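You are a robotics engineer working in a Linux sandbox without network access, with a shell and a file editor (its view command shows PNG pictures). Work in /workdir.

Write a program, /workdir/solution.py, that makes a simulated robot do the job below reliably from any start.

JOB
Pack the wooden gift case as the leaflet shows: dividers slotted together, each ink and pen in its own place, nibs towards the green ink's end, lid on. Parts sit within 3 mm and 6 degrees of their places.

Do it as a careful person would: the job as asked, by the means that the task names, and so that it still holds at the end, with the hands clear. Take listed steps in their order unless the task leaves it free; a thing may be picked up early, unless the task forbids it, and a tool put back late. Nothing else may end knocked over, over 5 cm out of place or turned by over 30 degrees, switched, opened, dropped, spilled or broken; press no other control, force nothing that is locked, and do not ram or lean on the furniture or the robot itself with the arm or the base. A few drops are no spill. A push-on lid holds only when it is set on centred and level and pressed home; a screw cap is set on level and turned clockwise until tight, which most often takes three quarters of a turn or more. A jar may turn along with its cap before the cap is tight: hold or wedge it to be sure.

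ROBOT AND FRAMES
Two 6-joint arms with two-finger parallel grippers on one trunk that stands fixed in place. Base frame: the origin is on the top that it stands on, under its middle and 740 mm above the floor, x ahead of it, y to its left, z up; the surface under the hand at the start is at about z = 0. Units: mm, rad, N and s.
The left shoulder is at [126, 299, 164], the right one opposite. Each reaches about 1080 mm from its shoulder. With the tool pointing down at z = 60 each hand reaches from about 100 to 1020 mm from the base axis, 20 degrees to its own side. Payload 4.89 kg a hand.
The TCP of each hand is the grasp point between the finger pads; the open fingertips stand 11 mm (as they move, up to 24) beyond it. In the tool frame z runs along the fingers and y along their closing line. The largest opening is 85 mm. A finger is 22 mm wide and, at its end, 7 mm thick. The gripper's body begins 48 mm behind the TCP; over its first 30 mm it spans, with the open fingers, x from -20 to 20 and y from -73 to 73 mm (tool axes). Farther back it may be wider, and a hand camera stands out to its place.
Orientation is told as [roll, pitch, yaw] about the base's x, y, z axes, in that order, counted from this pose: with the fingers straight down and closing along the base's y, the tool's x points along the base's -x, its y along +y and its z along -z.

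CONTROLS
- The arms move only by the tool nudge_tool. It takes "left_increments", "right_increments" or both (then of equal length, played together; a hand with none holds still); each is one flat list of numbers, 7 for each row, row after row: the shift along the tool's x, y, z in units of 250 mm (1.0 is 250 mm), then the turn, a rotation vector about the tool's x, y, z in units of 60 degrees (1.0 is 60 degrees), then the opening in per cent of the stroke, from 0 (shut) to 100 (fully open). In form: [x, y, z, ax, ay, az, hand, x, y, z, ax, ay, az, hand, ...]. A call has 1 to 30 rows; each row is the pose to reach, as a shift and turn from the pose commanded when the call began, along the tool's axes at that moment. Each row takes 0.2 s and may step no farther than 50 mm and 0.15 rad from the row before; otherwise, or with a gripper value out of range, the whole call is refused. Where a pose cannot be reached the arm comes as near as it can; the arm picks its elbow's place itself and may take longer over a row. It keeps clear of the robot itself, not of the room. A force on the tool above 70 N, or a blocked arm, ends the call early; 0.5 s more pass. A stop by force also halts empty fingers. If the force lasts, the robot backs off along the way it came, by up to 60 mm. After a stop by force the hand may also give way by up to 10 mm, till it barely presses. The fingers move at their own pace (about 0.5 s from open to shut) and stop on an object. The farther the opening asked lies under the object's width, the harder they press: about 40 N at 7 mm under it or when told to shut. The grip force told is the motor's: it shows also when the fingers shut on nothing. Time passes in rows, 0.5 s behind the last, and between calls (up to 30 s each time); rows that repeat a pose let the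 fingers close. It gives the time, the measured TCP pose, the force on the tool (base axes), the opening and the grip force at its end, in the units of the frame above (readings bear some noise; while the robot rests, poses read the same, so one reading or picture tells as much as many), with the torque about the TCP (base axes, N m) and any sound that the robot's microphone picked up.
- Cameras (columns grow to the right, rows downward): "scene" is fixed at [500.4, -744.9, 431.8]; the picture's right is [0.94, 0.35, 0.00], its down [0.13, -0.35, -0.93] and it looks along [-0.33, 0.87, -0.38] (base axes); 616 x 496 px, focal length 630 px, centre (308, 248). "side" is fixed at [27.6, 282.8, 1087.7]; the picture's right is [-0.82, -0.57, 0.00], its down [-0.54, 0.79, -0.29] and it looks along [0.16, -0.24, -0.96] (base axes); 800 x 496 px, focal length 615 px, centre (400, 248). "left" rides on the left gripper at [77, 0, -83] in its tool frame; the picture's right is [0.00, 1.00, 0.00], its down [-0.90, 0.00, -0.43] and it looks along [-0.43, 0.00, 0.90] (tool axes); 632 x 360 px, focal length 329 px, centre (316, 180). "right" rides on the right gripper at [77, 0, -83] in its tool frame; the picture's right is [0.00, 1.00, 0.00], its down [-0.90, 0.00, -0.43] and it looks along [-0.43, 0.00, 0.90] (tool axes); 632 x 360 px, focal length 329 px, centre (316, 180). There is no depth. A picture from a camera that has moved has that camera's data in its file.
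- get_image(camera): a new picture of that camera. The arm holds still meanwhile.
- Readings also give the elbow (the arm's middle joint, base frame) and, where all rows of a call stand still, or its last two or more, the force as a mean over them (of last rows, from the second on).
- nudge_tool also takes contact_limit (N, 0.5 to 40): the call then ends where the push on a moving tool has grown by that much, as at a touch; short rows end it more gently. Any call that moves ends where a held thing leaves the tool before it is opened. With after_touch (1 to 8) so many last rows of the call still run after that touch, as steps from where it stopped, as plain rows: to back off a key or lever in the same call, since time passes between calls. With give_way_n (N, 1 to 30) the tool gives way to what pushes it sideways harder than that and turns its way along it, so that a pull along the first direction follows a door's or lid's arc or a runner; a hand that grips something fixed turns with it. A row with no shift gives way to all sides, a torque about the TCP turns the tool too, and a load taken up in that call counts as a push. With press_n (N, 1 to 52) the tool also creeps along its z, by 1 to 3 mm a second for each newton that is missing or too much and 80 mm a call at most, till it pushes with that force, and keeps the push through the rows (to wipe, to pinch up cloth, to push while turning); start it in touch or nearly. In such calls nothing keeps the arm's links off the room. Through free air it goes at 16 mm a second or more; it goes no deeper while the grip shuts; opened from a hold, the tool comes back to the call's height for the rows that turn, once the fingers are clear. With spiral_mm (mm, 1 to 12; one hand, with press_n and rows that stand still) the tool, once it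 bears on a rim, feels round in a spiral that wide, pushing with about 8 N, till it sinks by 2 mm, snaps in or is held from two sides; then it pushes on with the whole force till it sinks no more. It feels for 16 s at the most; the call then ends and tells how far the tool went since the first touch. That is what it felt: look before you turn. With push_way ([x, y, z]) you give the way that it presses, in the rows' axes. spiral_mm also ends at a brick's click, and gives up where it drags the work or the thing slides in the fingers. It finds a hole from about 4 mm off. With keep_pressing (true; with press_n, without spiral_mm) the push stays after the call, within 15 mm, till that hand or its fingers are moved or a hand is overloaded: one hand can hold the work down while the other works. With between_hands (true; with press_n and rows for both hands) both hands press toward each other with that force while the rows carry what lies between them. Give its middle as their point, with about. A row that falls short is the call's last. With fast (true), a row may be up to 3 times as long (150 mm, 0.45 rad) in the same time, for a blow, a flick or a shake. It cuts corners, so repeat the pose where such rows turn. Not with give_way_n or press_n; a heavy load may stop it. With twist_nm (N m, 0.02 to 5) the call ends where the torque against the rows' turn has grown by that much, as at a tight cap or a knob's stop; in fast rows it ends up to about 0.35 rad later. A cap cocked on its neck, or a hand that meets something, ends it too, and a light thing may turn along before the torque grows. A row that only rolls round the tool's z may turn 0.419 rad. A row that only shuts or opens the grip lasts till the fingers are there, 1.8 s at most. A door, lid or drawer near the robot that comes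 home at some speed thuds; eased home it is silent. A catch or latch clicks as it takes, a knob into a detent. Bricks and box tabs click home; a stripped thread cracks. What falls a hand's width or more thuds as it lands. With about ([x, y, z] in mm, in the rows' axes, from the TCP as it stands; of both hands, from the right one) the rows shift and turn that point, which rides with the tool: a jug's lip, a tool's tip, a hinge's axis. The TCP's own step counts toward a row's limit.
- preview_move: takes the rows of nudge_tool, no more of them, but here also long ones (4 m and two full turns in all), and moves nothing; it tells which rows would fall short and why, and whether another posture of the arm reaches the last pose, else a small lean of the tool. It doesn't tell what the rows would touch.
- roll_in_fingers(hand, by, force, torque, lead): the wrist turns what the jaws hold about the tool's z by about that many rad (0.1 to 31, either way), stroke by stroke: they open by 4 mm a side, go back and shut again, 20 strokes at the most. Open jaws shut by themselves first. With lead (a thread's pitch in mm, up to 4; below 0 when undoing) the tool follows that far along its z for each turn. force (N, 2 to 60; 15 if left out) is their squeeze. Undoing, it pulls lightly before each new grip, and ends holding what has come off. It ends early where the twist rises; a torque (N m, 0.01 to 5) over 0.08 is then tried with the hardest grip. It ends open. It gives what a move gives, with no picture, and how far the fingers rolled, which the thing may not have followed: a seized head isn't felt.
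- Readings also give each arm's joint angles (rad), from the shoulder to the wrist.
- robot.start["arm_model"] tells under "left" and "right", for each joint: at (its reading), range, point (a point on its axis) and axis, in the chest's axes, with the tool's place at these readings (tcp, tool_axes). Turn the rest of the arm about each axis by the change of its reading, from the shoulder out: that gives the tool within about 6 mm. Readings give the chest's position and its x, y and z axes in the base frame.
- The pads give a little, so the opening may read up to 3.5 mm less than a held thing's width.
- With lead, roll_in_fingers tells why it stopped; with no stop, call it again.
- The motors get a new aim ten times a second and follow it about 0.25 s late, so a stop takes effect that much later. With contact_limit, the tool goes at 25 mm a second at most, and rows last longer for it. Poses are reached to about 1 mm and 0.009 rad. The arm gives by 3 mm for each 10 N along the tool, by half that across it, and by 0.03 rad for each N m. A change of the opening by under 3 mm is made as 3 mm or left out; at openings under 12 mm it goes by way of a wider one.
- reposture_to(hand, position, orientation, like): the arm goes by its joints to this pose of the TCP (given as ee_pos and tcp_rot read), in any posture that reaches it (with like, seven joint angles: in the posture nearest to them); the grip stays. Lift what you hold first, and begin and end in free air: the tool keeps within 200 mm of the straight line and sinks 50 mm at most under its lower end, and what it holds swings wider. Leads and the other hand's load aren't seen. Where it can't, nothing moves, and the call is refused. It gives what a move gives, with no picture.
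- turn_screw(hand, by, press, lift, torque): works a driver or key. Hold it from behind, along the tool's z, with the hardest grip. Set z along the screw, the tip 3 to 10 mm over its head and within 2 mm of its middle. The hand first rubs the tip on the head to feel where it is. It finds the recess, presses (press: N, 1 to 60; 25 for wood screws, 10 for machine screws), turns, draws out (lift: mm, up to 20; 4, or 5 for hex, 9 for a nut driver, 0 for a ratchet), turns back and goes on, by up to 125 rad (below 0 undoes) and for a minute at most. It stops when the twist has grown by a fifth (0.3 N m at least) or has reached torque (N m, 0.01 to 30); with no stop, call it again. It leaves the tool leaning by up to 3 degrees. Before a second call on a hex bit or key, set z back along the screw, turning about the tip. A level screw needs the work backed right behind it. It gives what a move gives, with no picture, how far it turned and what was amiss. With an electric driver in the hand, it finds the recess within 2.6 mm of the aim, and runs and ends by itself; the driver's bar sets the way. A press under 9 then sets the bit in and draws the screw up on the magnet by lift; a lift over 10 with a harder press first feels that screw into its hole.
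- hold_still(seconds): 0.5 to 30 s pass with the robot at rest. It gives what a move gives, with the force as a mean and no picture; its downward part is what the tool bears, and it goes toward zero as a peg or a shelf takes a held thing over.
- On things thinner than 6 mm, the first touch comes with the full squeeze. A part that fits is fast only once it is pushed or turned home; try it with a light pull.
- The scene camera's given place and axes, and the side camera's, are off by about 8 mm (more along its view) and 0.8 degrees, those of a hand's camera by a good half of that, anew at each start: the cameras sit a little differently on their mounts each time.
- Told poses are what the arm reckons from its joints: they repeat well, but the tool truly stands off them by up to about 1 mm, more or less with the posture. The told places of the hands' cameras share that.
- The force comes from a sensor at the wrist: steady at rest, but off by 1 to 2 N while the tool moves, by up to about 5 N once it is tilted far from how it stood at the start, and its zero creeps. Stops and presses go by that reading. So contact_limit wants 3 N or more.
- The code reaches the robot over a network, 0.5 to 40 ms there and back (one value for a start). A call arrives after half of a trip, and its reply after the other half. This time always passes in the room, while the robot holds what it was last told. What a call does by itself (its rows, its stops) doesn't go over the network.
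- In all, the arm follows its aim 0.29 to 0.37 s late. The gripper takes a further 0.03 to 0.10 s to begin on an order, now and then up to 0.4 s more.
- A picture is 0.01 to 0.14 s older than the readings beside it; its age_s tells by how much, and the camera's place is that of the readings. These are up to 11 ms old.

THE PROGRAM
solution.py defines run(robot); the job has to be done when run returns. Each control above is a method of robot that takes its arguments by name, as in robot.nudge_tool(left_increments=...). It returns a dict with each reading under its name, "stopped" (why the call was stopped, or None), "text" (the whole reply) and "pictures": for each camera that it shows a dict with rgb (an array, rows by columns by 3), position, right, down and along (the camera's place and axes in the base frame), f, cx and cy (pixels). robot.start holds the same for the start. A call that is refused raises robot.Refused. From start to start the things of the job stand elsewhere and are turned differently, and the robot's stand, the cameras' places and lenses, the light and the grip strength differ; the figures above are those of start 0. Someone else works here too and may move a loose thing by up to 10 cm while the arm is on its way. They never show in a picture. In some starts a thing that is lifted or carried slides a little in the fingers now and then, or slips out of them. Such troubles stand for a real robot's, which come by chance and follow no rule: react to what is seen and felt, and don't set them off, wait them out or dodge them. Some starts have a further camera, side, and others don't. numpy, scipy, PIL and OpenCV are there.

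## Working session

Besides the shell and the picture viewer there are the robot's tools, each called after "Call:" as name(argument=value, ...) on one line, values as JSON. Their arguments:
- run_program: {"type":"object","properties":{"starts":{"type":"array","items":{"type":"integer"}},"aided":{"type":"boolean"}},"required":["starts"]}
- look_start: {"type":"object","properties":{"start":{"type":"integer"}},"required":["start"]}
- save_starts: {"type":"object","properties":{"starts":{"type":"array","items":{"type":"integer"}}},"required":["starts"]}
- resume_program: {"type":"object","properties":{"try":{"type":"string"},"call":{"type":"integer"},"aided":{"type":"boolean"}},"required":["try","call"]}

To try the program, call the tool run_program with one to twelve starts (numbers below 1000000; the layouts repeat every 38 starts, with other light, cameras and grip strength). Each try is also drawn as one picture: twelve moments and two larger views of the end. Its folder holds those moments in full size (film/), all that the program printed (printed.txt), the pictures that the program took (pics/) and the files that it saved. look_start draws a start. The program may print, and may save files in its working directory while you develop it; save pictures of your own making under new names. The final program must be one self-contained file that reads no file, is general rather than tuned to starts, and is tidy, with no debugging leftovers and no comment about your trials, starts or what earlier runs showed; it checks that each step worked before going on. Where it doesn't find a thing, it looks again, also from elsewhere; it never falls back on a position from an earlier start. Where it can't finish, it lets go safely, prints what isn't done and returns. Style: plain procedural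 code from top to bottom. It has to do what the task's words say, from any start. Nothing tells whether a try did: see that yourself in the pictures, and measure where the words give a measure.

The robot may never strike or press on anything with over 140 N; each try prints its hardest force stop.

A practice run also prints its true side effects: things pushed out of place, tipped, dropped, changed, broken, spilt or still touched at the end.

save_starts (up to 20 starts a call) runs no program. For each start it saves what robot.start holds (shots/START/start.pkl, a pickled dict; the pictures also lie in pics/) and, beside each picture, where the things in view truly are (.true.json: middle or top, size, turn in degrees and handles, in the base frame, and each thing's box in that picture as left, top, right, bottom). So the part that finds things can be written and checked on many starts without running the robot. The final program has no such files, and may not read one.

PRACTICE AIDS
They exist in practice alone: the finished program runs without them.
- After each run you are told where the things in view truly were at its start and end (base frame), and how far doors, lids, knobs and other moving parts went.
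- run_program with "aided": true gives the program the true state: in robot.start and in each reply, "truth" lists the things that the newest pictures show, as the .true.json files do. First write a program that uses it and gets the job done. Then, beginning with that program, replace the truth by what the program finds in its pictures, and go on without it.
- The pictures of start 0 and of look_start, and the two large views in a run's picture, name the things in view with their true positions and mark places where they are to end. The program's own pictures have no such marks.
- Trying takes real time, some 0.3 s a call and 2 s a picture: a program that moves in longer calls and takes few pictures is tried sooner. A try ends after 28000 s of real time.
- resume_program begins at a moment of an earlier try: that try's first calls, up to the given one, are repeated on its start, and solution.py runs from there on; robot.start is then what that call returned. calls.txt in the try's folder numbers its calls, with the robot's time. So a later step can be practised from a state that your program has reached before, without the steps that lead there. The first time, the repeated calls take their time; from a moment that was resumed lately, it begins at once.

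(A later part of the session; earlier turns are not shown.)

View /workdir/runs/076_start173/film.png

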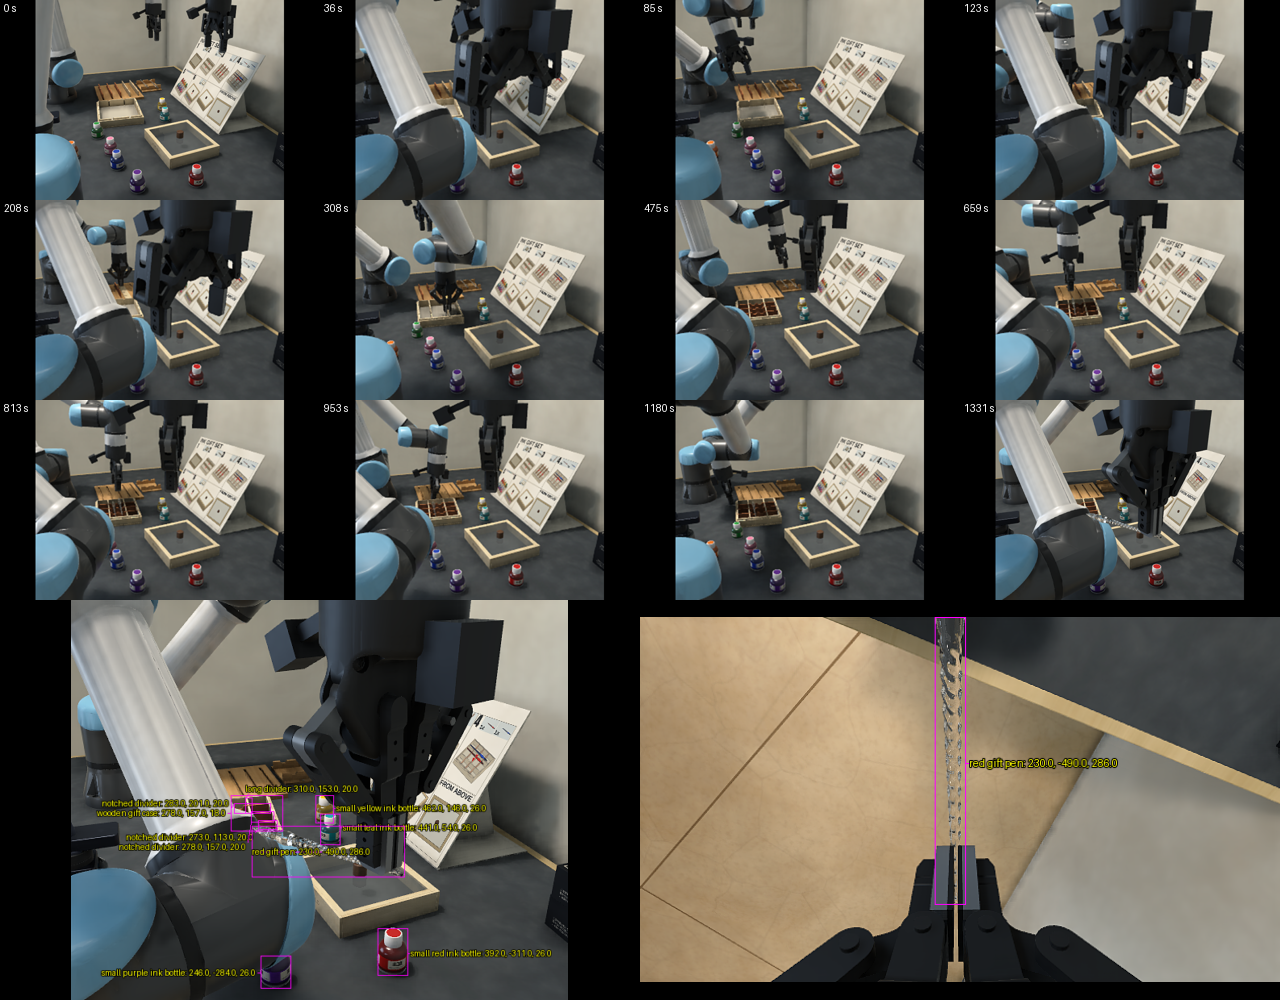

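```bash
cd /workdir && python3 tools/final.py && python3 -m py_compile solution.py && grep -nE "truth|open\(|pickle|say\(|DROP|start [0-9]|layout|trial" solution.py; cp solution.py /tmp/solution_077.py; tail -25 solution.py
```

```text
unused [] dups []
attrs never read []
2160 lines; 0 over 120; say 0
    try:
        action(*values)
        return True
    except Exception as trouble:
        print(f"{name}: {trouble}")
        return False


def carry_out(name, step, *values):
    now.lost_at = None
    for attempt in range(TRIES):
        if free_hands(attempt > 1) and succeeds(name, step, *values, attempt > 0):
            return True
    return False


def run(robot):
    begin(robot)
    left_to_do = list(STEPS)
    while left_to_do and carry_out(*left_to_do[0]):
        left_to_do.pop(0)
    free_hands(True)
    for hand in HANDS:
        succeeds(f"parking the {hand} arm", park, hand)
    print("Not done: " + ", ".join(step[0] for step in left_to_do) if left_to_do else "The case is packed and closed.")
```

Call:
run_program(starts=[189,190,191,192,193,194,195,196,197,198,199,200])

```text
start 189: the program ran to its end; ended at 788 s after 541 calls; force stops 0; side effects: none; picture: runs/077_start189/film.png
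truly, at the start (base frame, mm): wooden gift case middle [413.0, 25.0, 18.0], turned -162.0 degrees; long divider middle [365.0, 300.0, 19.0], turned -90.0 degrees; long divider middle [405.0, 300.0, 19.0], turned -90.0 degrees; notched divider middle [245.0, 300.0, 19.0], turned -90.0 degrees; notched divider middle [285.0, 300.0, 19.0], turned -90.0 degrees; notched divider middle [325.0, 300.0, 19.0], turned -90.0 degrees; small red ink bottle middle [387.0, -455.0, 26.0], turned 177.0 degrees; small orange ink bottle middle [271.0, -227.0, 26.0], turned -130.0 degrees; small yellow ink bottle middle [113.0, -308.0, 26.0], turned -26.0 degrees; small green ink bottle middle [82.0, -89.0, 26.0], turned 127.0 degrees; small teal ink bottle middle [237.0, -116.0, 26.0], turned 49.0 degrees; small blue ink bottle middle [147.0, -16.0, 26.0], turned -121.0 degrees; small purple ink bottle middle [154.0, -255.0, 26.0], turned 15.0 degrees; small pink ink bottle middle [232.0, 11.0, 26.0], turned 119.0 degrees; blue gift pen middle [468.0, 342.0, 23.0], turned -89.0 degrees; red gift pen middle [512.0, 340.0, 23.0], turned -90.0 degrees
truly, at the end (base frame, mm): wooden gift case middle [402.0, 33.0, 18.0], turned -162.0 degrees; long divider middle [412.0, 3.0, 20.0], turned -162.0 degrees; long divider middle [392.0, 64.0, 20.0], turned -162.0 degrees; notched divider middle [360.0, 20.0, 20.0], turned 108.0 degrees; notched divider middle [444.0, 47.0, 20.0], turned -72.0 degrees; notched divider middle [402.0, 34.0, 20.0], turned 108.0 degrees; small red ink bottle middle [322.0, 65.0, 31.0], turned -105.0 degrees; small orange ink bottle middle [365.0, 78.0, 31.0], turned -112.0 degrees; small yellow ink bottle middle [405.0, 92.0, 31.0], turned 132.0 degrees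; small green ink bottle middle [447.0, 106.0, 31.0], turned 72.0 degrees; small teal ink bottle middle [356.0, -38.0, 31.0], turned 47.0 degrees; small blue ink bottle middle [397.0, -25.0, 31.0], turned 117.0 degrees; small purple ink bottle middle [440.0, -12.0, 31.0], turned -17.0 degrees; small pink ink bottle middle [481.0, 3.0, 31.0], turned 98.0 degrees; blue gift pen middle [397.0, 45.0, 30.0], turned 37.0 degrees; red gift pen middle [405.0, 21.0, 30.0], turned 0.0 degrees
long divider 1: it slipped out of the fingers
purple ink: it is not where it was seen before
The case is packed and closed.

start 190: the program ran to its end; ended at 984 s after 645 calls; force stops 0; side effects: none; picture: runs/077_start190/film.png
truly, at the start (base frame, mm): wooden gift case middle [213.0, 96.0, 18.0], turned 64.0 degrees; long divider middle [315.0, 350.0, 19.0], turned -90.0 degrees; long divider middle [355.0, 350.0, 19.0], turned -90.0 degrees; notched divider middle [195.0, 350.0, 19.0], turned -90.0 degrees; notched divider middle [235.0, 350.0, 19.0], turned -90.0 degrees; notched divider middle [275.0, 350.0, 19.0], turned -90.0 degrees; small red ink bottle middle [172.0, -264.0, 26.0], turned -130.0 degrees; small orange ink bottle middle [224.0, -184.0, 26.0], turned -168.0 degrees; small yellow ink bottle middle [471.0, 11.0, 26.0], turned -37.0 degrees; small green ink bottle middle [430.0, 138.0, 26.0], turned 153.0 degrees; small teal ink bottle middle [38.0, -251.0, 26.0], turned -113.0 degrees; small blue ink bottle middle [236.0, -116.0, 26.0], turned 141.0 degrees; small purple ink bottle middle [122.0, -171.0, 26.0], turned 9.0 degrees; small pink ink bottle middle [156.0, -73.0, 26.0], turned 100.0 degrees; blue gift pen middle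 [418.0, 411.0, 23.0], turned -172.0 degrees; red gift pen middle [460.0, 387.0, 23.0], turned -88.0 degrees
truly, at the end (base frame, mm): wooden gift case middle [225.0, 96.0, 18.0], turned 63.0 degrees; long divider middle [254.0, 82.0, 20.0], turned 63.0 degrees; long divider middle [197.0, 111.0, 20.0], turned 63.0 degrees; notched divider middle [205.0, 58.0, 20.0], turned -27.0 degrees; notched divider middle [246.0, 136.0, 20.0], turned -27.0 degrees; notched divider middle [225.0, 96.0, 20.0], turned -27.0 degrees; small red ink bottle middle [147.0, 63.0, 31.0], turned -149.0 degrees; small orange ink bottle middle [168.0, 102.0, 31.0], turned -166.0 degrees; small yellow ink bottle middle [187.0, 141.0, 31.0], turned -34.0 degrees; small green ink bottle middle [206.0, 181.0, 31.0], turned 135.0 degrees; small teal ink bottle middle [243.0, 14.0, 31.0], turned -90.0 degrees; small blue ink bottle middle [264.0, 52.0, 31.0], turned -176.0 degrees; small purple ink bottle middle [283.0, 92.0, 31.0], turned 51.0 degrees; small pink ink bottle middle [303.0, 131.0, 31.0], turned 143.0 degrees; blue gift pen middle [214.0, 102.0, 30.0], turned 62.0 degrees; red gift pen middle [235.0, 91.0, 30.0], turned 49.0 degrees
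notched divider 2: it slipped out of the fingers
lid: it is not where it was seen before
The case is packed and closed.

start 191: the program ran to its end; ended at 750 s after 519 calls; force stops 0; side effects: none; picture: runs/077_start191/film.png
truly, at the start (base frame, mm): wooden gift case middle [326.0, -122.0, 18.0], turned 3.0 degrees; long divider middle [365.0, 100.0, 19.0], turned -90.0 degrees; long divider middle [405.0, 100.0, 19.0], turned -90.0 degrees; notched divider middle [245.0, 100.0, 19.0], turned -90.0 degrees; notched divider middle [285.0, 100.0, 19.0], turned -90.0 degrees; notched divider middle [325.0, 100.0, 19.0], turned -90.0 degrees; small red ink bottle middle [173.0, -253.0, 26.0], turned 141.0 degrees; small orange ink bottle middle [321.0, -553.0, 26.0], turned 155.0 degrees; small yellow ink bottle middle [488.0, -148.0, 26.0], turned 112.0 degrees; small green ink bottle middle [179.0, -332.0, 26.0], turned 2.0 degrees; small teal ink bottle middle [517.0, -251.0, 26.0], turned -30.0 degrees; small blue ink bottle middle [134.0, -547.0, 26.0], turned -137.0 degrees; small purple ink bottle middle [282.0, -330.0, 26.0], turned 125.0 degrees; small pink ink bottle middle [176.0, -91.0, 26.0], turned -74.0 degrees; blue gift pen middle [468.0, 140.0, 23.0], turned -90.0 degrees; red gift pen middle [512.0, 140.0, 23.0], turned -90.0 degrees
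truly, at the end (base frame, mm): wooden gift case middle [317.0, -116.0, 18.0], turned 4.0 degrees; long divider middle [319.0, -148.0, 20.0], turned 3.0 degrees; long divider middle [316.0, -84.0, 20.0], turned 3.0 degrees; notched divider middle [274.0, -118.0, 20.0], turned -86.0 degrees; notched divider middle [361.0, -113.0, 20.0], turned -87.0 degrees; notched divider middle [318.0, -115.0, 20.0], turned -86.0 degrees; small red ink bottle middle [247.0, -66.0, 31.0], turned 164.0 degrees; small orange ink bottle middle [293.0, -63.0, 31.0], turned -101.0 degrees; small yellow ink bottle middle [336.0, -62.0, 31.0], turned 136.0 degrees; small green ink bottle middle [380.0, -59.0, 31.0], turned 165.0 degrees; small teal ink bottle middle [254.0, -175.0, 31.0], turned -7.0 degrees; small purple ink bottle middle [342.0, -169.0, 31.0], turned -171.0 degrees; small pink ink bottle middle [387.0, -166.0, 31.0], turned -91.0 degrees; blue gift pen middle [316.0, -103.0, 30.0], turned -17.0 degrees; red gift pen middle [317.0, -128.0, 30.0], turned 0.0 degrees; window lid middle [317.0, -116.0, 56.0], turned 3.0 degrees
The case is packed and closed.

start 192: the program ran to its end; ended at 910 s after 583 calls; force stops 0; side effects: none; picture: runs/077_start192/film.png
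truly, at the start (base frame, mm): wooden gift case middle [300.0, 142.0, 18.0], turned 92.0 degrees; long divider middle [315.0, 350.0, 19.0], turned -90.0 degrees; long divider middle [355.0, 350.0, 19.0], turned -90.0 degrees; notched divider middle [195.0, 350.0, 19.0], turned -90.0 degrees; notched divider middle [235.0, 350.0, 19.0], turned -90.0 degrees; notched divider middle [275.0, 350.0, 19.0], turned -90.0 degrees; small red ink bottle middle [172.0, -19.0, 26.0], turned 157.0 degrees; small orange ink bottle middle [144.0, -292.0, 26.0], turned -21.0 degrees; small yellow ink bottle middle [274.0, -386.0, 26.0], turned 59.0 degrees; small green ink bottle middle [421.0, -22.0, 26.0], turned -167.0 degrees; small teal ink bottle middle [165.0, -141.0, 26.0], turned -6.0 degrees; small blue ink bottle middle [53.0, 85.0, 26.0], turned 7.0 degrees; small purple ink bottle middle [323.0, -22.0, 26.0], turned -46.0 degrees; small pink ink bottle middle [152.0, 111.0, 26.0], turned 13.0 degrees; blue gift pen middle [418.0, 390.0, 23.0], turned -90.0 degrees; red gift pen middle [462.0, 390.0, 23.0], turned -90.0 degrees
truly, at the end (base frame, mm): wooden gift case middle [297.0, 141.0, 18.0], turned 91.0 degrees; long divider middle [329.0, 142.0, 20.0], turned 91.0 degrees; long divider middle [265.0, 140.0, 20.0], turned 91.0 degrees; notched divider middle [298.0, 97.0, 20.0], turned 1.0 degrees; notched divider middle [296.0, 185.0, 20.0], turned -179.0 degrees; notched divider middle [297.0, 141.0, 20.0], turned 1.0 degrees; small red ink bottle middle [244.0, 74.0, 31.0], turned 169.0 degrees; small orange ink bottle middle [243.0, 118.0, 31.0], turned 50.0 degrees; small yellow ink bottle middle [242.0, 161.0, 31.0], turned -69.0 degrees; small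 green ink bottle middle [241.0, 205.0, 31.0], turned -156.0 degrees; small teal ink bottle middle [352.0, 76.0, 31.0], turned 26.0 degrees; small blue ink bottle middle [351.0, 120.0, 31.0], turned 78.0 degrees; small purple ink bottle middle [350.0, 164.0, 31.0], turned -42.0 degrees; small pink ink bottle middle [349.0, 207.0, 31.0], turned 44.0 degrees; blue gift pen middle [285.0, 139.0, 30.0], turned 90.0 degrees; red gift pen middle [309.0, 140.0, 30.0], turned 90.0 degrees
long divider 2: it slipped out of the fingers
purple ink: it slipped out of the fingers
The case is packed and closed.

start 193: the program ran to its end; ended at 851 s after 552 calls; force stops 0; side effects: none; picture: runs/077_start193/film.png
truly, at the start (base frame, mm): wooden gift case middle [391.0, 102.0, 18.0], turned -13.0 degrees; long divider middle [365.0, 350.0, 19.0], turned -90.0 degrees; long divider middle [405.0, 350.0, 19.0], turned -90.0 degrees; notched divider middle [245.0, 350.0, 19.0], turned -90.0 degrees; notched divider middle [285.0, 350.0, 19.0], turned -90.0 degrees; notched divider middle [325.0, 350.0, 19.0], turned -90.0 degrees; small red ink bottle middle [283.0, -177.0, 26.0], turned -30.0 degrees; small orange ink bottle middle [195.0, -211.0, 26.0], turned 69.0 degrees; small yellow ink bottle middle [302.0, -340.0, 26.0], turned 146.0 degrees; small green ink bottle middle [102.0, -7.0, 26.0], turned -113.0 degrees; small teal ink bottle middle [275.0, -247.0, 26.0], turned 37.0 degrees; small blue ink bottle middle [403.0, -70.0, 26.0], turned -129.0 degrees; small purple ink bottle middle [123.0, 91.0, 26.0], turned 20.0 degrees; small pink ink bottle middle [204.0, 131.0, 26.0], turned 57.0 degrees; blue gift pen middle [467.0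, 361.0, 23.0], turned -95.0 degrees; red gift pen middle [512.0, 390.0, 23.0], turned -90.0 degrees
truly, at the end (base frame, mm): wooden gift case middle [392.0, 121.0, 18.0], turned -12.0 degrees; long divider middle [399.0, 152.0, 20.0], turned 168.0 degrees; long divider middle [386.0, 90.0, 20.0], turned 168.0 degrees; notched divider middle [435.0, 112.0, 20.0], turned 78.0 degrees; notched divider middle [349.0, 131.0, 20.0], turned 78.0 degrees; notched divider middle [392.0, 121.0, 20.0], turned 78.0 degrees; small red ink bottle middle [446.0, 55.0, 31.0], turned 58.0 degrees; small orange ink bottle middle [403.0, 63.0, 31.0], turned 97.0 degrees; small yellow ink bottle middle [359.0, 73.0, 31.0], turned -146.0 degrees; small green ink bottle middle [317.0, 83.0, 31.0], turned 115.0 degrees; small teal ink bottle middle [468.0, 159.0, 31.0], turned 65.0 degrees; small blue ink bottle middle [425.0, 170.0, 31.0], turned -101.0 degrees; small purple ink bottle middle [382.0, 178.0, 31.0], turned -32.0 degrees; small pink ink bottle middle [339.0, 188.0, 31.0], turned 5.0 degrees; blue gift pen middle [391.0, 110.0, 30.0], turned 166.0 degrees; red gift pen middle [396.0, 133.0, 30.0], turned 171.0 degrees
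The case is packed and closed.

start 194: the program ran to its end; ended at 823 s after 568 calls; force stops 0; side effects: none; picture: runs/077_start194/film.png
truly, at the start (base frame, mm): wooden gift case middle [333.0, 62.0, 18.0], turned 168.0 degrees; long divider middle [365.0, 300.0, 19.0], turned -90.0 degrees; long divider middle [405.0, 300.0, 19.0], turned -90.0 degrees; notched divider middle [245.0, 300.0, 19.0], turned -90.0 degrees; notched divider middle [285.0, 300.0, 19.0], turned -90.0 degrees; notched divider middle [325.0, 300.0, 19.0], turned -90.0 degrees; small red ink bottle middle [159.0, -282.0, 26.0], turned 85.0 degrees; small orange ink bottle middle [236.0, -253.0, 26.0], turned -107.0 degrees; small yellow ink bottle middle [429.0, -415.0, 26.0], turned 67.0 degrees; small green ink bottle middle [318.0, -130.0, 26.0], turned -13.0 degrees; small teal ink bottle middle [229.0, -474.0, 26.0], turned -154.0 degrees; small blue ink bottle middle [153.0, -3.0, 26.0], turned 177.0 degrees; small purple ink bottle middle [475.0, -80.0, 26.0], turned -11.0 degrees; small pink ink bottle middle [235.0, -344.0, 26.0], turned -174.0 degrees; blue gift pen middle [468.0, 340.0, 23.0], turned -90.0 degrees; red gift pen middle [512.0, 340.0, 23.0], turned -90.0 degrees
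truly, at the end (base frame, mm): wooden gift case middle [330.0, 66.0, 18.0], turned 167.0 degrees; long divider middle [338.0, 97.0, 20.0], turned 167.0 degrees; long divider middle [323.0, 35.0, 20.0], turned 167.0 degrees; notched divider middle [373.0, 56.0, 20.0], turned 77.0 degrees; notched divider middle [287.0, 76.0, 20.0], turned -103.0 degrees; notched divider middle [330.0, 66.0, 20.0], turned 77.0 degrees; small red ink bottle middle [382.0, -2.0, 31.0], turned 152.0 degrees; small orange ink bottle middle [339.0, 8.0, 31.0], turned -41.0 degrees; small yellow ink bottle middle [296.0, 18.0, 31.0], turned 136.0 degrees; small green ink bottle middle [254.0, 28.0, 31.0], turned 15.0 degrees; small blue ink bottle middle [364.0, 114.0, 31.0], turned 63.0 degrees; small purple ink bottle middle [322.0, 123.0, 31.0], turned 16.0 degrees; small pink ink bottle middle [278.0, 133.0, 31.0], turned 33.0 degrees; blue gift pen middle [328.0, 53.0, 30.0], turned 167.0 degrees; red gift pen middle [334.0, 77.0, 30.0], turned 168.0 degrees; window lid middle [331.0, 66.0, 56.0], turned 167.0 degrees
yellow ink: it is not where it was seen before
The case is packed and closed.

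start 195: the program ran to its end; ended at 861 s after 589 calls; force stops 0; side effects: none; picture: runs/077_start195/film.png
truly, at the start (base frame, mm): wooden gift case middle [430.0, 47.0, 18.0], turned 0.0 degrees; long divider middle [365.0, 350.0, 19.0], turned -90.0 degrees; long divider middle [405.0, 350.0, 19.0], turned -90.0 degrees; notched divider middle [245.0, 350.0, 19.0], turned -90.0 degrees; notched divider middle [285.0, 350.0, 19.0], turned -90.0 degrees; notched divider middle [325.0, 350.0, 19.0], turned -90.0 degrees; small red ink bottle middle [186.0, -310.0, 26.0], turned 130.0 degrees; small orange ink bottle middle [184.0, -152.0, 26.0], turned -12.0 degrees; small yellow ink bottle middle [398.0, -368.0, 26.0], turned 60.0 degrees; small green ink bottle middle [93.0, 63.0, 26.0], turned -114.0 degrees; small teal ink bottle middle [276.0, -220.0, 26.0], turned 57.0 degrees; small blue ink bottle middle [309.0, -76.0, 26.0], turned -175.0 degrees; small purple ink bottle middle [283.0, 34.0, 26.0], turned 43.0 degrees; small pink ink bottle middle [176.0, -8.0, 26.0], turned -161.0 degrees; blue gift pen middle [468.0, 390.0, 23.0], turned -90.0 degrees; red gift pen middle [512.0, 390.0, 23.0], turned -90.0 degrees
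truly, at the end (base frame, mm): wooden gift case middle [419.0, 67.0, 18.0], turned 0.0 degrees; long divider middle [419.0, 35.0, 20.0], turned 180.0 degrees; long divider middle [419.0, 99.0, 20.0], turned 180.0 degrees; notched divider middle [375.0, 68.0, 20.0], turned 90.0 degrees; notched divider middle [463.0, 67.0, 20.0], turned 89.0 degrees; notched divider middle [419.0, 67.0, 20.0], turned 90.0 degrees; small red ink bottle middle [354.0, 122.0, 31.0], turned -67.0 degrees; small orange ink bottle middle [397.0, 122.0, 31.0], turned -15.0 degrees; small yellow ink bottle middle [441.0, 121.0, 31.0], turned 117.0 degrees; small green ink bottle middle [485.0, 121.0, 31.0], turned 66.0 degrees; small teal ink bottle middle [352.0, 13.0, 31.0], turned 74.0 degrees; small blue ink bottle middle [395.0, 13.0, 31.0], turned -175.0 degrees; small purple ink bottle middle [439.0, 13.0, 31.0], turned 43.0 degrees; small pink ink bottle middle [483.0, 12.0, 31.0], turned -161.0 degrees; blue gift pen middle [418.0, 80.0, 30.0], turned -5.0 degrees; red gift pen middle [418.0, 54.0, 30.0], turned 10.0 degrees
yellow ink: it slipped out of the fingers
The case is packed and closed.

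start 196: the program ran to its end; ended at 820 s after 534 calls; force stops 0; side effects: none; picture: runs/077_start196/film.png
truly, at the start (base frame, mm): wooden gift case middle [126.0, 176.0, 18.0], turned -74.0 degrees; long divider middle [365.0, 400.0, 19.0], turned -90.0 degrees; long divider middle [405.0, 400.0, 19.0], turned -90.0 degrees; notched divider middle [245.0, 400.0, 19.0], turned -90.0 degrees; notched divider middle [285.0, 400.0, 19.0], turned -90.0 degrees; notched divider middle [325.0, 400.0, 19.0], turned -90.0 degrees; small red ink bottle middle [279.0, 195.0, 26.0], turned 137.0 degrees; small orange ink bottle middle [108.0, -250.0, 26.0], turned 17.0 degrees; small yellow ink bottle middle [412.0, 199.0, 26.0], turned 130.0 degrees; small green ink bottle middle [285.0, 56.0, 26.0], turned 140.0 degrees; small teal ink bottle middle [174.0, -166.0, 26.0], turned 102.0 degrees; small blue ink bottle middle [209.0, -10.0, 26.0], turned 9.0 degrees; small purple ink bottle middle [296.0, -132.0, 26.0], turned -86.0 degrees; small pink ink bottle middle [316.0, -11.0, 26.0], turned 155.0 degrees; blue gift pen middle [468.0, 440.0, 23.0], turned -90.0 degrees; red gift pen middle [512.0, 439.0, 23.0], turned -77.0 degrees
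truly, at the end (base frame, mm): wooden gift case middle [129.0, 172.0, 18.0], turned -75.0 degrees; long divider middle [159.0, 180.0, 20.0], turned -75.0 degrees; long divider middle [97.0, 163.0, 20.0], turned -75.0 degrees; notched divider middle [116.0, 214.0, 20.0], turned -165.0 degrees; notched divider middle [128.0, 171.0, 20.0], turned -165.0 degrees; small red ink bottle middle [94.0, 94.0, 31.0], turned 62.0 degrees; small orange ink bottle middle [83.0, 136.0, 31.0], turned 45.0 degrees; small yellow ink bottle middle [72.0, 179.0, 31.0], turned 135.0 degrees; small green ink bottle middle [59.0, 221.0, 31.0], turned 65.0 degrees; small teal ink bottle middle [198.0, 122.0, 31.0], turned 128.0 degrees; small blue ink bottle middle [188.0, 165.0, 31.0], turned 35.0 degrees; small purple ink bottle middle [174.0, 208.0, 31.0], turned -21.0 degrees; small pink ink bottle middle [163.0, 249.0, 31.0], turned 100.0 degrees; blue gift pen middle [117.0, 167.0, 30.0], turned 104.0 degrees; red gift pen middle [140.0, 174.0, 30.0], turned 108.0 degrees; window lid middle [129.0, 171.0, 56.0], turned -74.0 degrees
The case is packed and closed.

start 197: the program ran to its end; ended at 799 s after 530 calls; force stops 0; side effects: none; picture: runs/077_start197/film.png
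truly, at the start (base frame, mm): wooden gift case middle [363.0, 156.0, 18.0], turned 158.0 degrees; long divider middle [365.0, 400.0, 19.0], turned -90.0 degrees; long divider middle [405.0, 400.0, 19.0], turned -90.0 degrees; notched divider middle [245.0, 400.0, 19.0], turned -90.0 degrees; notched divider middle [285.0, 400.0, 19.0], turned -90.0 degrees; notched divider middle [325.0, 400.0, 19.0], turned -90.0 degrees; small red ink bottle middle [434.0, 1.0, 26.0], turned -136.0 degrees; small orange ink bottle middle [253.0, -270.0, 26.0], turned -116.0 degrees; small yellow ink bottle middle [288.0, 8.0, 26.0], turned 91.0 degrees; small green ink bottle middle [208.0, 207.0, 26.0], turned -173.0 degrees; small teal ink bottle middle [223.0, -363.0, 26.0], turned 87.0 degrees; small blue ink bottle middle [224.0, -58.0, 26.0], turned 16.0 degrees; small purple ink bottle middle [38.0, -240.0, 26.0], turned 148.0 degrees; small pink ink bottle middle [198.0, 56.0, 26.0], turned -109.0 degrees; blue gift pen middle [471.0, 441.0, 23.0], turned -22.0 degrees; red gift pen middle [513.0, 463.0, 23.0], turned 77.0 degrees
truly, at the end (base frame, mm): wooden gift case middle [363.0, 152.0, 18.0], turned 158.0 degrees; long divider middle [375.0, 182.0, 20.0], turned 158.0 degrees; long divider middle [350.0, 123.0, 20.0], turned 158.0 degrees; notched divider middle [403.0, 135.0, 20.0], turned -112.0 degrees; notched divider middle [322.0, 170.0, 20.0], turned 68.0 degrees; notched divider middle [362.0, 152.0, 20.0], turned -112.0 degrees; small red ink bottle middle [404.0, 77.0, 31.0], turned -119.0 degrees; small orange ink bottle middle [363.0, 94.0, 31.0], turned -59.0 degrees; small yellow ink bottle middle [322.0, 110.0, 31.0], turned 109.0 degrees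; small green ink bottle middle [281.0, 127.0, 31.0], turned -176.0 degrees; small teal ink bottle middle [445.0, 178.0, 31.0], turned -96.0 degrees; small blue ink bottle middle [404.0, 194.0, 31.0], turned 33.0 degrees; small purple ink bottle middle [364.0, 211.0, 31.0], turned -54.0 degrees; small pink ink bottle middle [322.0, 227.0, 31.0], turned -72.0 degrees; blue gift pen middle [359.0, 141.0, 30.0], turned 159.0 degrees; red gift pen middle [368.0, 163.0, 30.0], turned 129.0 degrees
The case is packed and closed.

start 198: the program ran to its end; ended at 773 s after 530 calls; force stops 0; side effects: none; picture: runs/077_start198/film.png
truly, at the start (base frame, mm): wooden gift case middle [227.0, 42.0, 18.0], turned 115.0 degrees; long divider middle [365.0, 300.0, 19.0], turned -90.0 degrees; long divider middle [405.0, 300.0, 19.0], turned -90.0 degrees; notched divider middle [245.0, 300.0, 19.0], turned -90.0 degrees; notched divider middle [285.0, 300.0, 19.0], turned -90.0 degrees; notched divider middle [325.0, 300.0, 19.0], turned -90.0 degrees; small red ink bottle middle [452.0, 19.0, 26.0], turned -2.0 degrees; small orange ink bottle middle [31.0, -224.0, 26.0], turned 23.0 degrees; small yellow ink bottle middle [391.0, 107.0, 26.0], turned 117.0 degrees; small green ink bottle middle [111.0, -309.0, 26.0], turned -148.0 degrees; small teal ink bottle middle [217.0, -241.0, 26.0], turned -116.0 degrees; small blue ink bottle middle [280.0, -407.0, 26.0], turned -175.0 degrees; small purple ink bottle middle [123.0, -141.0, 26.0], turned -21.0 degrees; small pink ink bottle middle [396.0, -51.0, 26.0], turned -152.0 degrees; blue gift pen middle [467.0, 364.0, 23.0], turned 87.0 degrees; red gift pen middle [512.0, 340.0, 23.0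], turned -90.0 degrees
truly, at the end (base frame, mm): wooden gift case middle [221.0, 49.0, 18.0], turned 115.0 degrees; long divider middle [251.0, 63.0, 20.0], turned 115.0 degrees; long divider middle [193.0, 36.0, 20.0], turned 115.0 degrees; notched divider middle [240.0, 9.0, 20.0], turned 25.0 degrees; notched divider middle [203.0, 90.0, 20.0], turned 25.0 degrees; notched divider middle [222.0, 49.0, 20.0], turned -155.0 degrees; small red ink bottle middle [200.0, -34.0, 31.0], turned -27.0 degrees; small orange ink bottle middle [181.0, 6.0, 31.0], turned 38.0 degrees; small yellow ink bottle middle [163.0, 47.0, 31.0], turned 112.0 degrees; small green ink bottle middle [145.0, 87.0, 31.0], turned -173.0 degrees; small teal ink bottle middle [298.0, 13.0, 31.0], turned -41.0 degrees; small blue ink bottle middle [280.0, 52.0, 31.0], turned -120.0 degrees; small purple ink bottle middle [262.0, 92.0, 31.0], turned -6.0 degrees; small pink ink bottle middle [243.0, 132.0, 31.0], turned -97.0 degrees; blue gift pen middle [210.0, 43.0, 30.0], turned -155.0 degrees; red gift pen middle [233.0, 54.0, 30.0], turned 124.0 degrees
The case is packed and closed.

start 199: the program ran to its end; ended at 913 s after 639 calls; force stops 0; side effects: none; picture: runs/077_start199/film.png
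truly, at the start (base frame, mm): wooden gift case middle [422.0, 52.0, 18.0], turned -173.0 degrees; long divider middle [365.0, 300.0, 19.0], turned -90.0 degrees; long divider middle [405.0, 300.0, 19.0], turned -90.0 degrees; notched divider middle [245.0, 300.0, 19.0], turned -90.0 degrees; notched divider middle [285.0, 300.0, 19.0], turned -90.0 degrees; notched divider middle [325.0, 300.0, 19.0], turned -90.0 degrees; small red ink bottle middle [279.0, -258.0, 26.0], turned -90.0 degrees; small orange ink bottle middle [416.0, -185.0, 26.0], turned 61.0 degrees; small yellow ink bottle middle [159.0, 52.0, 26.0], turned -165.0 degrees; small green ink bottle middle [227.0, 59.0, 26.0], turned 44.0 degrees; small teal ink bottle middle [394.0, -104.0, 26.0], turned 172.0 degrees; small blue ink bottle middle [194.0, -326.0, 26.0], turned 103.0 degrees; small purple ink bottle middle [172.0, -157.0, 26.0], turned -59.0 degrees; small pink ink bottle middle [469.0, -82.0, 26.0], turned 92.0 degrees; blue gift pen middle [468.0, 340.0, 23.0], turned -90.0 degrees; red gift pen middle [511.0, 357.0, 23.0], turned -136.0 degrees
truly, at the end (base frame, mm): wooden gift case middle [417.0, 55.0, 18.0], turned -173.0 degrees; long divider middle [421.0, 24.0, 20.0], turned -173.0 degrees; long divider middle [413.0, 87.0, 20.0], turned -173.0 degrees; notched divider middle [374.0, 50.0, 20.0], turned 97.0 degrees; notched divider middle [461.0, 61.0, 20.0], turned -83.0 degrees; notched divider middle [417.0, 56.0, 20.0], turned 98.0 degrees; small red ink bottle middle [344.0, 101.0, 31.0], turned -42.0 degrees; small orange ink bottle middle [388.0, 105.0, 31.0], turned 88.0 degrees; small yellow ink bottle middle [432.0, 111.0, 31.0], turned 178.0 degrees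; small green ink bottle middle [475.0, 116.0, 31.0], turned 32.0 degrees; small teal ink bottle middle [358.0, -7.0, 31.0], turned -163.0 degrees; small blue ink bottle middle [402.0, -2.0, 31.0], turned -91.0 degrees; small purple ink bottle middle [446.0, 5.0, 31.0], turned -71.0 degrees; small pink ink bottle middle [490.0, 10.0, 31.0], turned 101.0 degrees; blue gift pen middle [415.0, 67.0, 30.0], turned -5.0 degrees; red gift pen middle [417.0, 43.0, 30.0], turned -9.0 degrees
notched divider 3: it slipped out of the fingers
green ink: it slipped out of the fingers
The case is packed and closed.

start 200: the program ran to its end; ended at 787 s after 544 calls; force stops 0; side effects: none; picture: runs/077_start200/film.png
truly, at the start (base frame, mm): wooden gift case middle [271.0, -24.0, 18.0], turned 173.0 degrees; long divider middle [365.0, 200.0, 19.0], turned -90.0 degrees; long divider middle [405.0, 200.0, 19.0], turned -90.0 degrees; notched divider middle [245.0, 200.0, 19.0], turned -90.0 degrees; notched divider middle [285.0, 200.0, 19.0], turned -90.0 degrees; notched divider middle [325.0, 200.0, 19.0], turned -90.0 degrees; small red ink bottle middle [275.0, -181.0, 26.0], turned -7.0 degrees; small orange ink bottle middle [78.0, -204.0, 26.0], turned 145.0 degrees; small yellow ink bottle middle [132.0, -280.0, 26.0], turned -148.0 degrees; small green ink bottle middle [469.0, -172.0, 26.0], turned -115.0 degrees; small teal ink bottle middle [232.0, -465.0, 26.0], turned -60.0 degrees; small blue ink bottle middle [232.0, -399.0, 26.0], turned -98.0 degrees; small purple ink bottle middle [335.0, -228.0, 26.0], turned -8.0 degrees; small pink ink bottle middle [200.0, -334.0, 26.0], turned -13.0 degrees; blue gift pen middle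 [466.0, 256.0, 23.0], turned -93.0 degrees; red gift pen middle [514.0, 266.0, 23.0], turned 84.0 degrees
truly, at the end (base frame, mm): wooden gift case middle [266.0, -18.0, 18.0], turned 173.0 degrees; long divider middle [270.0, 13.0, 20.0], turned -7.0 degrees; long divider middle [261.0, -50.0, 20.0], turned -7.0 degrees; notched divider middle [310.0, -24.0, 20.0], turned -97.0 degrees; notched divider middle [222.0, -13.0, 20.0], turned -97.0 degrees; notched divider middle [266.0, -19.0, 20.0], turned -97.0 degrees; small red ink bottle middle [324.0, -80.0, 31.0], turned 5.0 degrees; small orange ink bottle middle [281.0, -74.0, 31.0], turned 77.0 degrees; small yellow ink bottle middle [237.0, -69.0, 31.0], turned 165.0 degrees; small green ink bottle middle [193.0, -64.0, 31.0], turned -78.0 degrees; small teal ink bottle middle [338.0, 26.0, 31.0], turned -27.0 degrees; small blue ink bottle middle [294.0, 32.0, 31.0], turned -86.0 degrees; small purple ink bottle middle [251.0, 38.0, 31.0], turned 24.0 degrees; small pink ink bottle middle [207.0, 44.0, 31.0], turned -160.0 degrees; blue gift pen middle [265.0, -31.0, 30.0], turned 174.0 degrees; red gift pen middle [268.0, -7.0, 30.0], turned 168.0 degrees
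green ink: it is not where it was seen before
The case is packed and closed.
```

```bash
cd /workdir && cat tools/meas.py && python3 tools/meas.py <<'E'
189|402 33 -162|412 3 -162;392 64 -162;|360 20 108;444 47 -72;402 34 108;|322 65 0;365 78 0;405 92 0;447 106 0;356 -38 0;397 -25 0;440 -12 0;481 3 0|397 45 37;405 21 0
190|225 96 63|254 82 63;197 111 63;|205 58 -27;246 136 -27;225 96 -27;|147 63 0;168 102 0;187 141 0;206 181 0;243 14 0;264 52 0;283 92 0;303 131 0|214 102 62;235 91 49
191|317 -116 4|319 -148 3;316 -84 3;|274 -118 -86;361 -113 -87;318 -115 -86;|247 -66 0;293 -63 0;336 -62 0;380 -59 0;254 -175 0;-;342 -169 0;387 -166 0|316 -103 -17;317 -128 0|317 -116 3
192|297 141 91|329 142 91;265 140 91;|298 97 1;296 185 -179;297 141 1;|244 74 0;243 118 0;242 161 0;241 205 0;352 76 0;351 120 0;350 164 0;349 207 0|285 139 90;309 140 90
193|392 121 -12|399 152 168;386 90 168;|435 112 78;349 131 78;392 121 78;|446 55 0;403 63 0;359 73 0;317 83 0;468 159 0;425 170 0;382 178 0;339 188 0|391 110 166;396 133 171
194|330 66 167|338 97 167;323 35 167;|373 56 77;287 76 -103;330 66 77;|382 -2 0;339 8 0;296 18 0;254 28 0;-;364 114 0;322 123 0;278 133 0|328 53 167;334 77 168|331 66 167
195|419 67 0|419 35 180;419 99 180;|375 68 90;463 67 89;419 67 90;|354 122 0;397 122 0;441 121 0;485 121 0;352 13 0;395 13 0;439 13 0;483 12 0|418 80 -5;418 54 10
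196|129 172 -75|159 180 -75;97 163 -75;|116 214 -165;128 171 -165;|94 94 0;83 136 0;72 179 0;59 221 0;198 122 0;188 165 0;174 208 0;163 249 0|117 167 104;140 174 108|129 171 -74
197|363 152 158|375 182 158;350 123 158;|403 135 -112;322 170 68;362 152 -112;|404 77 0;363 94 0;322 110 0;281 127 0;445 178 0;404 194 0;364 211 0;322 227 0|359 141 159;368 163 129
198|221 49 115|251 63 115;193 36 115;|240 9 25;203 90 25;222 49 -155;|200 -34 0;181 6 0;163 47 0;145 87 0;298 13 0;280 52 0;262 92 0;243 132 0|210 43 -155;233 54 124
199|417 55 -173|421 24 -173;413 87 -173;|374 50 97;461 61 -83;417 56 98;|344 101 0;388 105 0;432 111 0;475 116 0;358 -7 0;402 -2 0;446 5 0;490 10 0|415 67 -5;417 43 -9
200|266 -18 173|270 13 -7;261 -50 -7;|310 -24 -97;222 -13 -97;266 -19 -97;|324 -80 0;281 -74 0;237 -69 0;193 -64 0;338 26 0;294 32 0;251 38 0;207 44 0|265 -31 174;268 -7 168
E
```

```text
import sys,numpy as np
# line: start | case x y yaw | longs x y yaw;... | notched | inks (8, '-' if unlisted) | pens x y yaw | lid
def R(a): a=np.radians(a); return np.array([[np.cos(a),-np.sin(a)],[np.sin(a),np.cos(a)]])
for l in sys.stdin:
    if not l.strip(): continue
    p=l.split('|'); g=lambda s:[None if t.strip()=='-' else np.array(t.split(),float) for t in s.split(';') if t.strip()]
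    c=g(p[1])[0]; L,N,I,P=map(g,p[2:6]); lid=g(p[6]) if len(p)>6 else []
    seats=np.array([[(-66,-22,22,66)[k%4],54 if k<4 else -54] for k in range(8)])
    yaw=min((c[2],c[2]+180),key=lambda y:np.linalg.norm((I[3][:2]-c[:2])@R(y)-seats[3]))
    loc=lambda q:(q[:2]-c[:2])@R(yaw); w=lambda a,per=180:abs((a+per/2)%per-per/2)
    dl=max(min(np.linalg.norm(loc(q)-[0,y]) for y in(32,-32)) for q in L); dn=max(min(np.linalg.norm(loc(q)-[x,0]) for x in(0,44,-44)) for q in N)
    da=max([w(q[2]-yaw) for q in L]+[w(q[2]-yaw-90) for q in N])
    di=max(np.linalg.norm(loc(q)-s) for q,s in zip(I,seats) if q is not None)
    dp=[np.linalg.norm(loc(q)-[0,y]) for q,y in zip(P,(12.5,-12.5))]
    print(p[0],f'dividers {max(dl,dn):.1f}mm {da:.0f}deg  inks {di:.1f}  pens {dp[0]:.1f} {dp[1]:.1f}',[loc(q).round(1).tolist() for q in P],'told yaw off',[round(w(q[2]-yaw,360)) for q in P],*(f'lid {np.linalg.norm(loc(q)):.1f}mm {w(q[2]-yaw):.0f}deg' for q in lid))
189 dividers 1.0mm 0deg  inks 1.7  pens 1.1 0.9 [[-1.0, 13.0], [-0.9, -12.3]] told yaw off [19, 18]
190 dividers 1.3mm 0deg  inks 1.9  pens 0.4 1.3 [[0.4, 12.5], [0.1, -11.2]] told yaw off [1, 14]
191 dividers 1.4mm 1deg  inks 1.8  pens 0.5 1.0 [[-0.1, 13.0], [-0.8, -12.0]] told yaw off [21, 4] lid 0.0mm 1deg
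192 dividers 0.4mm 0deg  inks 1.4  pens 1.9 1.3 [[-1.8, 12.0], [-1.2, -12.0]] told yaw off [1, 1]
193 dividers 0.9mm 0deg  inks 1.3  pens 2.0 1.4 [[-1.3, 11.0], [-1.4, -12.6]] told yaw off [2, 3]
194 dividers 0.8mm 0deg  inks 1.4  pens 1.2 1.7 [[-1.0, 13.1], [-1.4, -11.6]] told yaw off [0, 1] lid 1.0mm 0deg
195 dividers 1.0mm 1deg  inks 2.2  pens 1.1 1.1 [[-1.0, 13.0], [-1.0, -13.0]] told yaw off [5, 10]
196 dividers 1.7mm 0deg  inks 1.7  pens 1.8 1.6 [[-1.7, 12.9], [-0.9, -11.1]] told yaw off [1, 3] lid 1.0mm 1deg
197 dividers 1.5mm 0deg  inks 1.4  pens 0.9 0.7 [[-0.4, 11.7], [-0.5, -12.1]] told yaw off [1, 29]
198 dividers 1.3mm 0deg  inks 1.4  pens 0.8 0.7 [[-0.8, 12.5], [-0.5, -13.0]] told yaw off [90, 9]
199 dividers 1.0mm 1deg  inks 1.1  pens 0.6 1.6 [[-0.5, 12.2], [-1.5, -11.9]] told yaw off [12, 16]
200 dividers 1.1mm 0deg  inks 1.6  pens 0.8 1.5 [[-0.6, 13.0], [-0.6, -11.2]] told yaw off [1, 5]
```

```bash
cd /workdir && cat /tmp/v2.py /tmp/v5.py; python3 /tmp/v2.py 077; python3 /tmp/v5.py 077; ls -la view/v2.png view/v5.png; cmp solution.py runs/077_start200/solution.py && echo same
```

```text
import glob,os,sys,cv2,numpy as np
ims=[]
for d in sorted(glob.glob(f'/workdir/runs/{sys.argv[1]}_start*'),key=lambda d:int(d.split('start')[1])):
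    F=sorted((f for f in glob.glob(d+'/pics/*.png')),key=lambda f:int(os.path.basename(f).split('_')[0]))
    im=cv2.imread(F[-3])[:330,150:480]; im=cv2.resize(im,None,fx=1.45,fy=1.45,interpolation=cv2.INTER_CUBIC)
    cv2.putText(im,d.split('_')[-1],(4,18),0,.6,(0,255,255),2); ims.append(im)
while len(ims)%4: ims.append(ims[0]*0)
cv2.imwrite('/workdir/view/v2.png',np.vstack([np.hstack(ims[i:i+4]) for i in range(0,len(ims),4)]))
import glob,os,sys,cv2,numpy as np
ims=[]
for d in sorted(glob.glob(f'/workdir/runs/{sys.argv[1]}_start*'),key=lambda d:int(d.split('start')[1])):
    film=cv2.imread(d+'/film.png')[600:1000,:640].astype(int)
    m=(film[...,0]>200)&(film[...,2]>200)&(film[...,1]<70)
    ys,xs=np.nonzero(m)
    cx,cy=(int((xs.min()+xs.max())/2),int((ys.min()+ys.max())/2)) if len(xs) else (350,200)
    F=sorted(glob.glob(d+'/film/*.png'))
    im=cv2.imread(F[-1]); im=np.pad(im,((60,60),(80,80),(0,0)))[cy+10:cy+110,cx+10:cx+150]
    im=cv2.resize(im,None,fx=3.5,fy=3.5,interpolation=cv2.INTER_CUBIC)
    cv2.putText(im,d.split('_')[-1],(4,18),0,.6,(0,255,255),2); ims.append(im)
while len(ims)%4: ims.append(ims[0]*0)
cv2.imwrite('/workdir/view/v5.png',np.vstack([np.hstack(ims[i:i+4]) for i in range(0,len(ims),4)]))
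-rw-r--r-- 1 agent agent 4136376 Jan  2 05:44 view/v2.png
-rw-r--r-- 1 agent agent 1999169 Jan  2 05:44 view/v5.png
same
```

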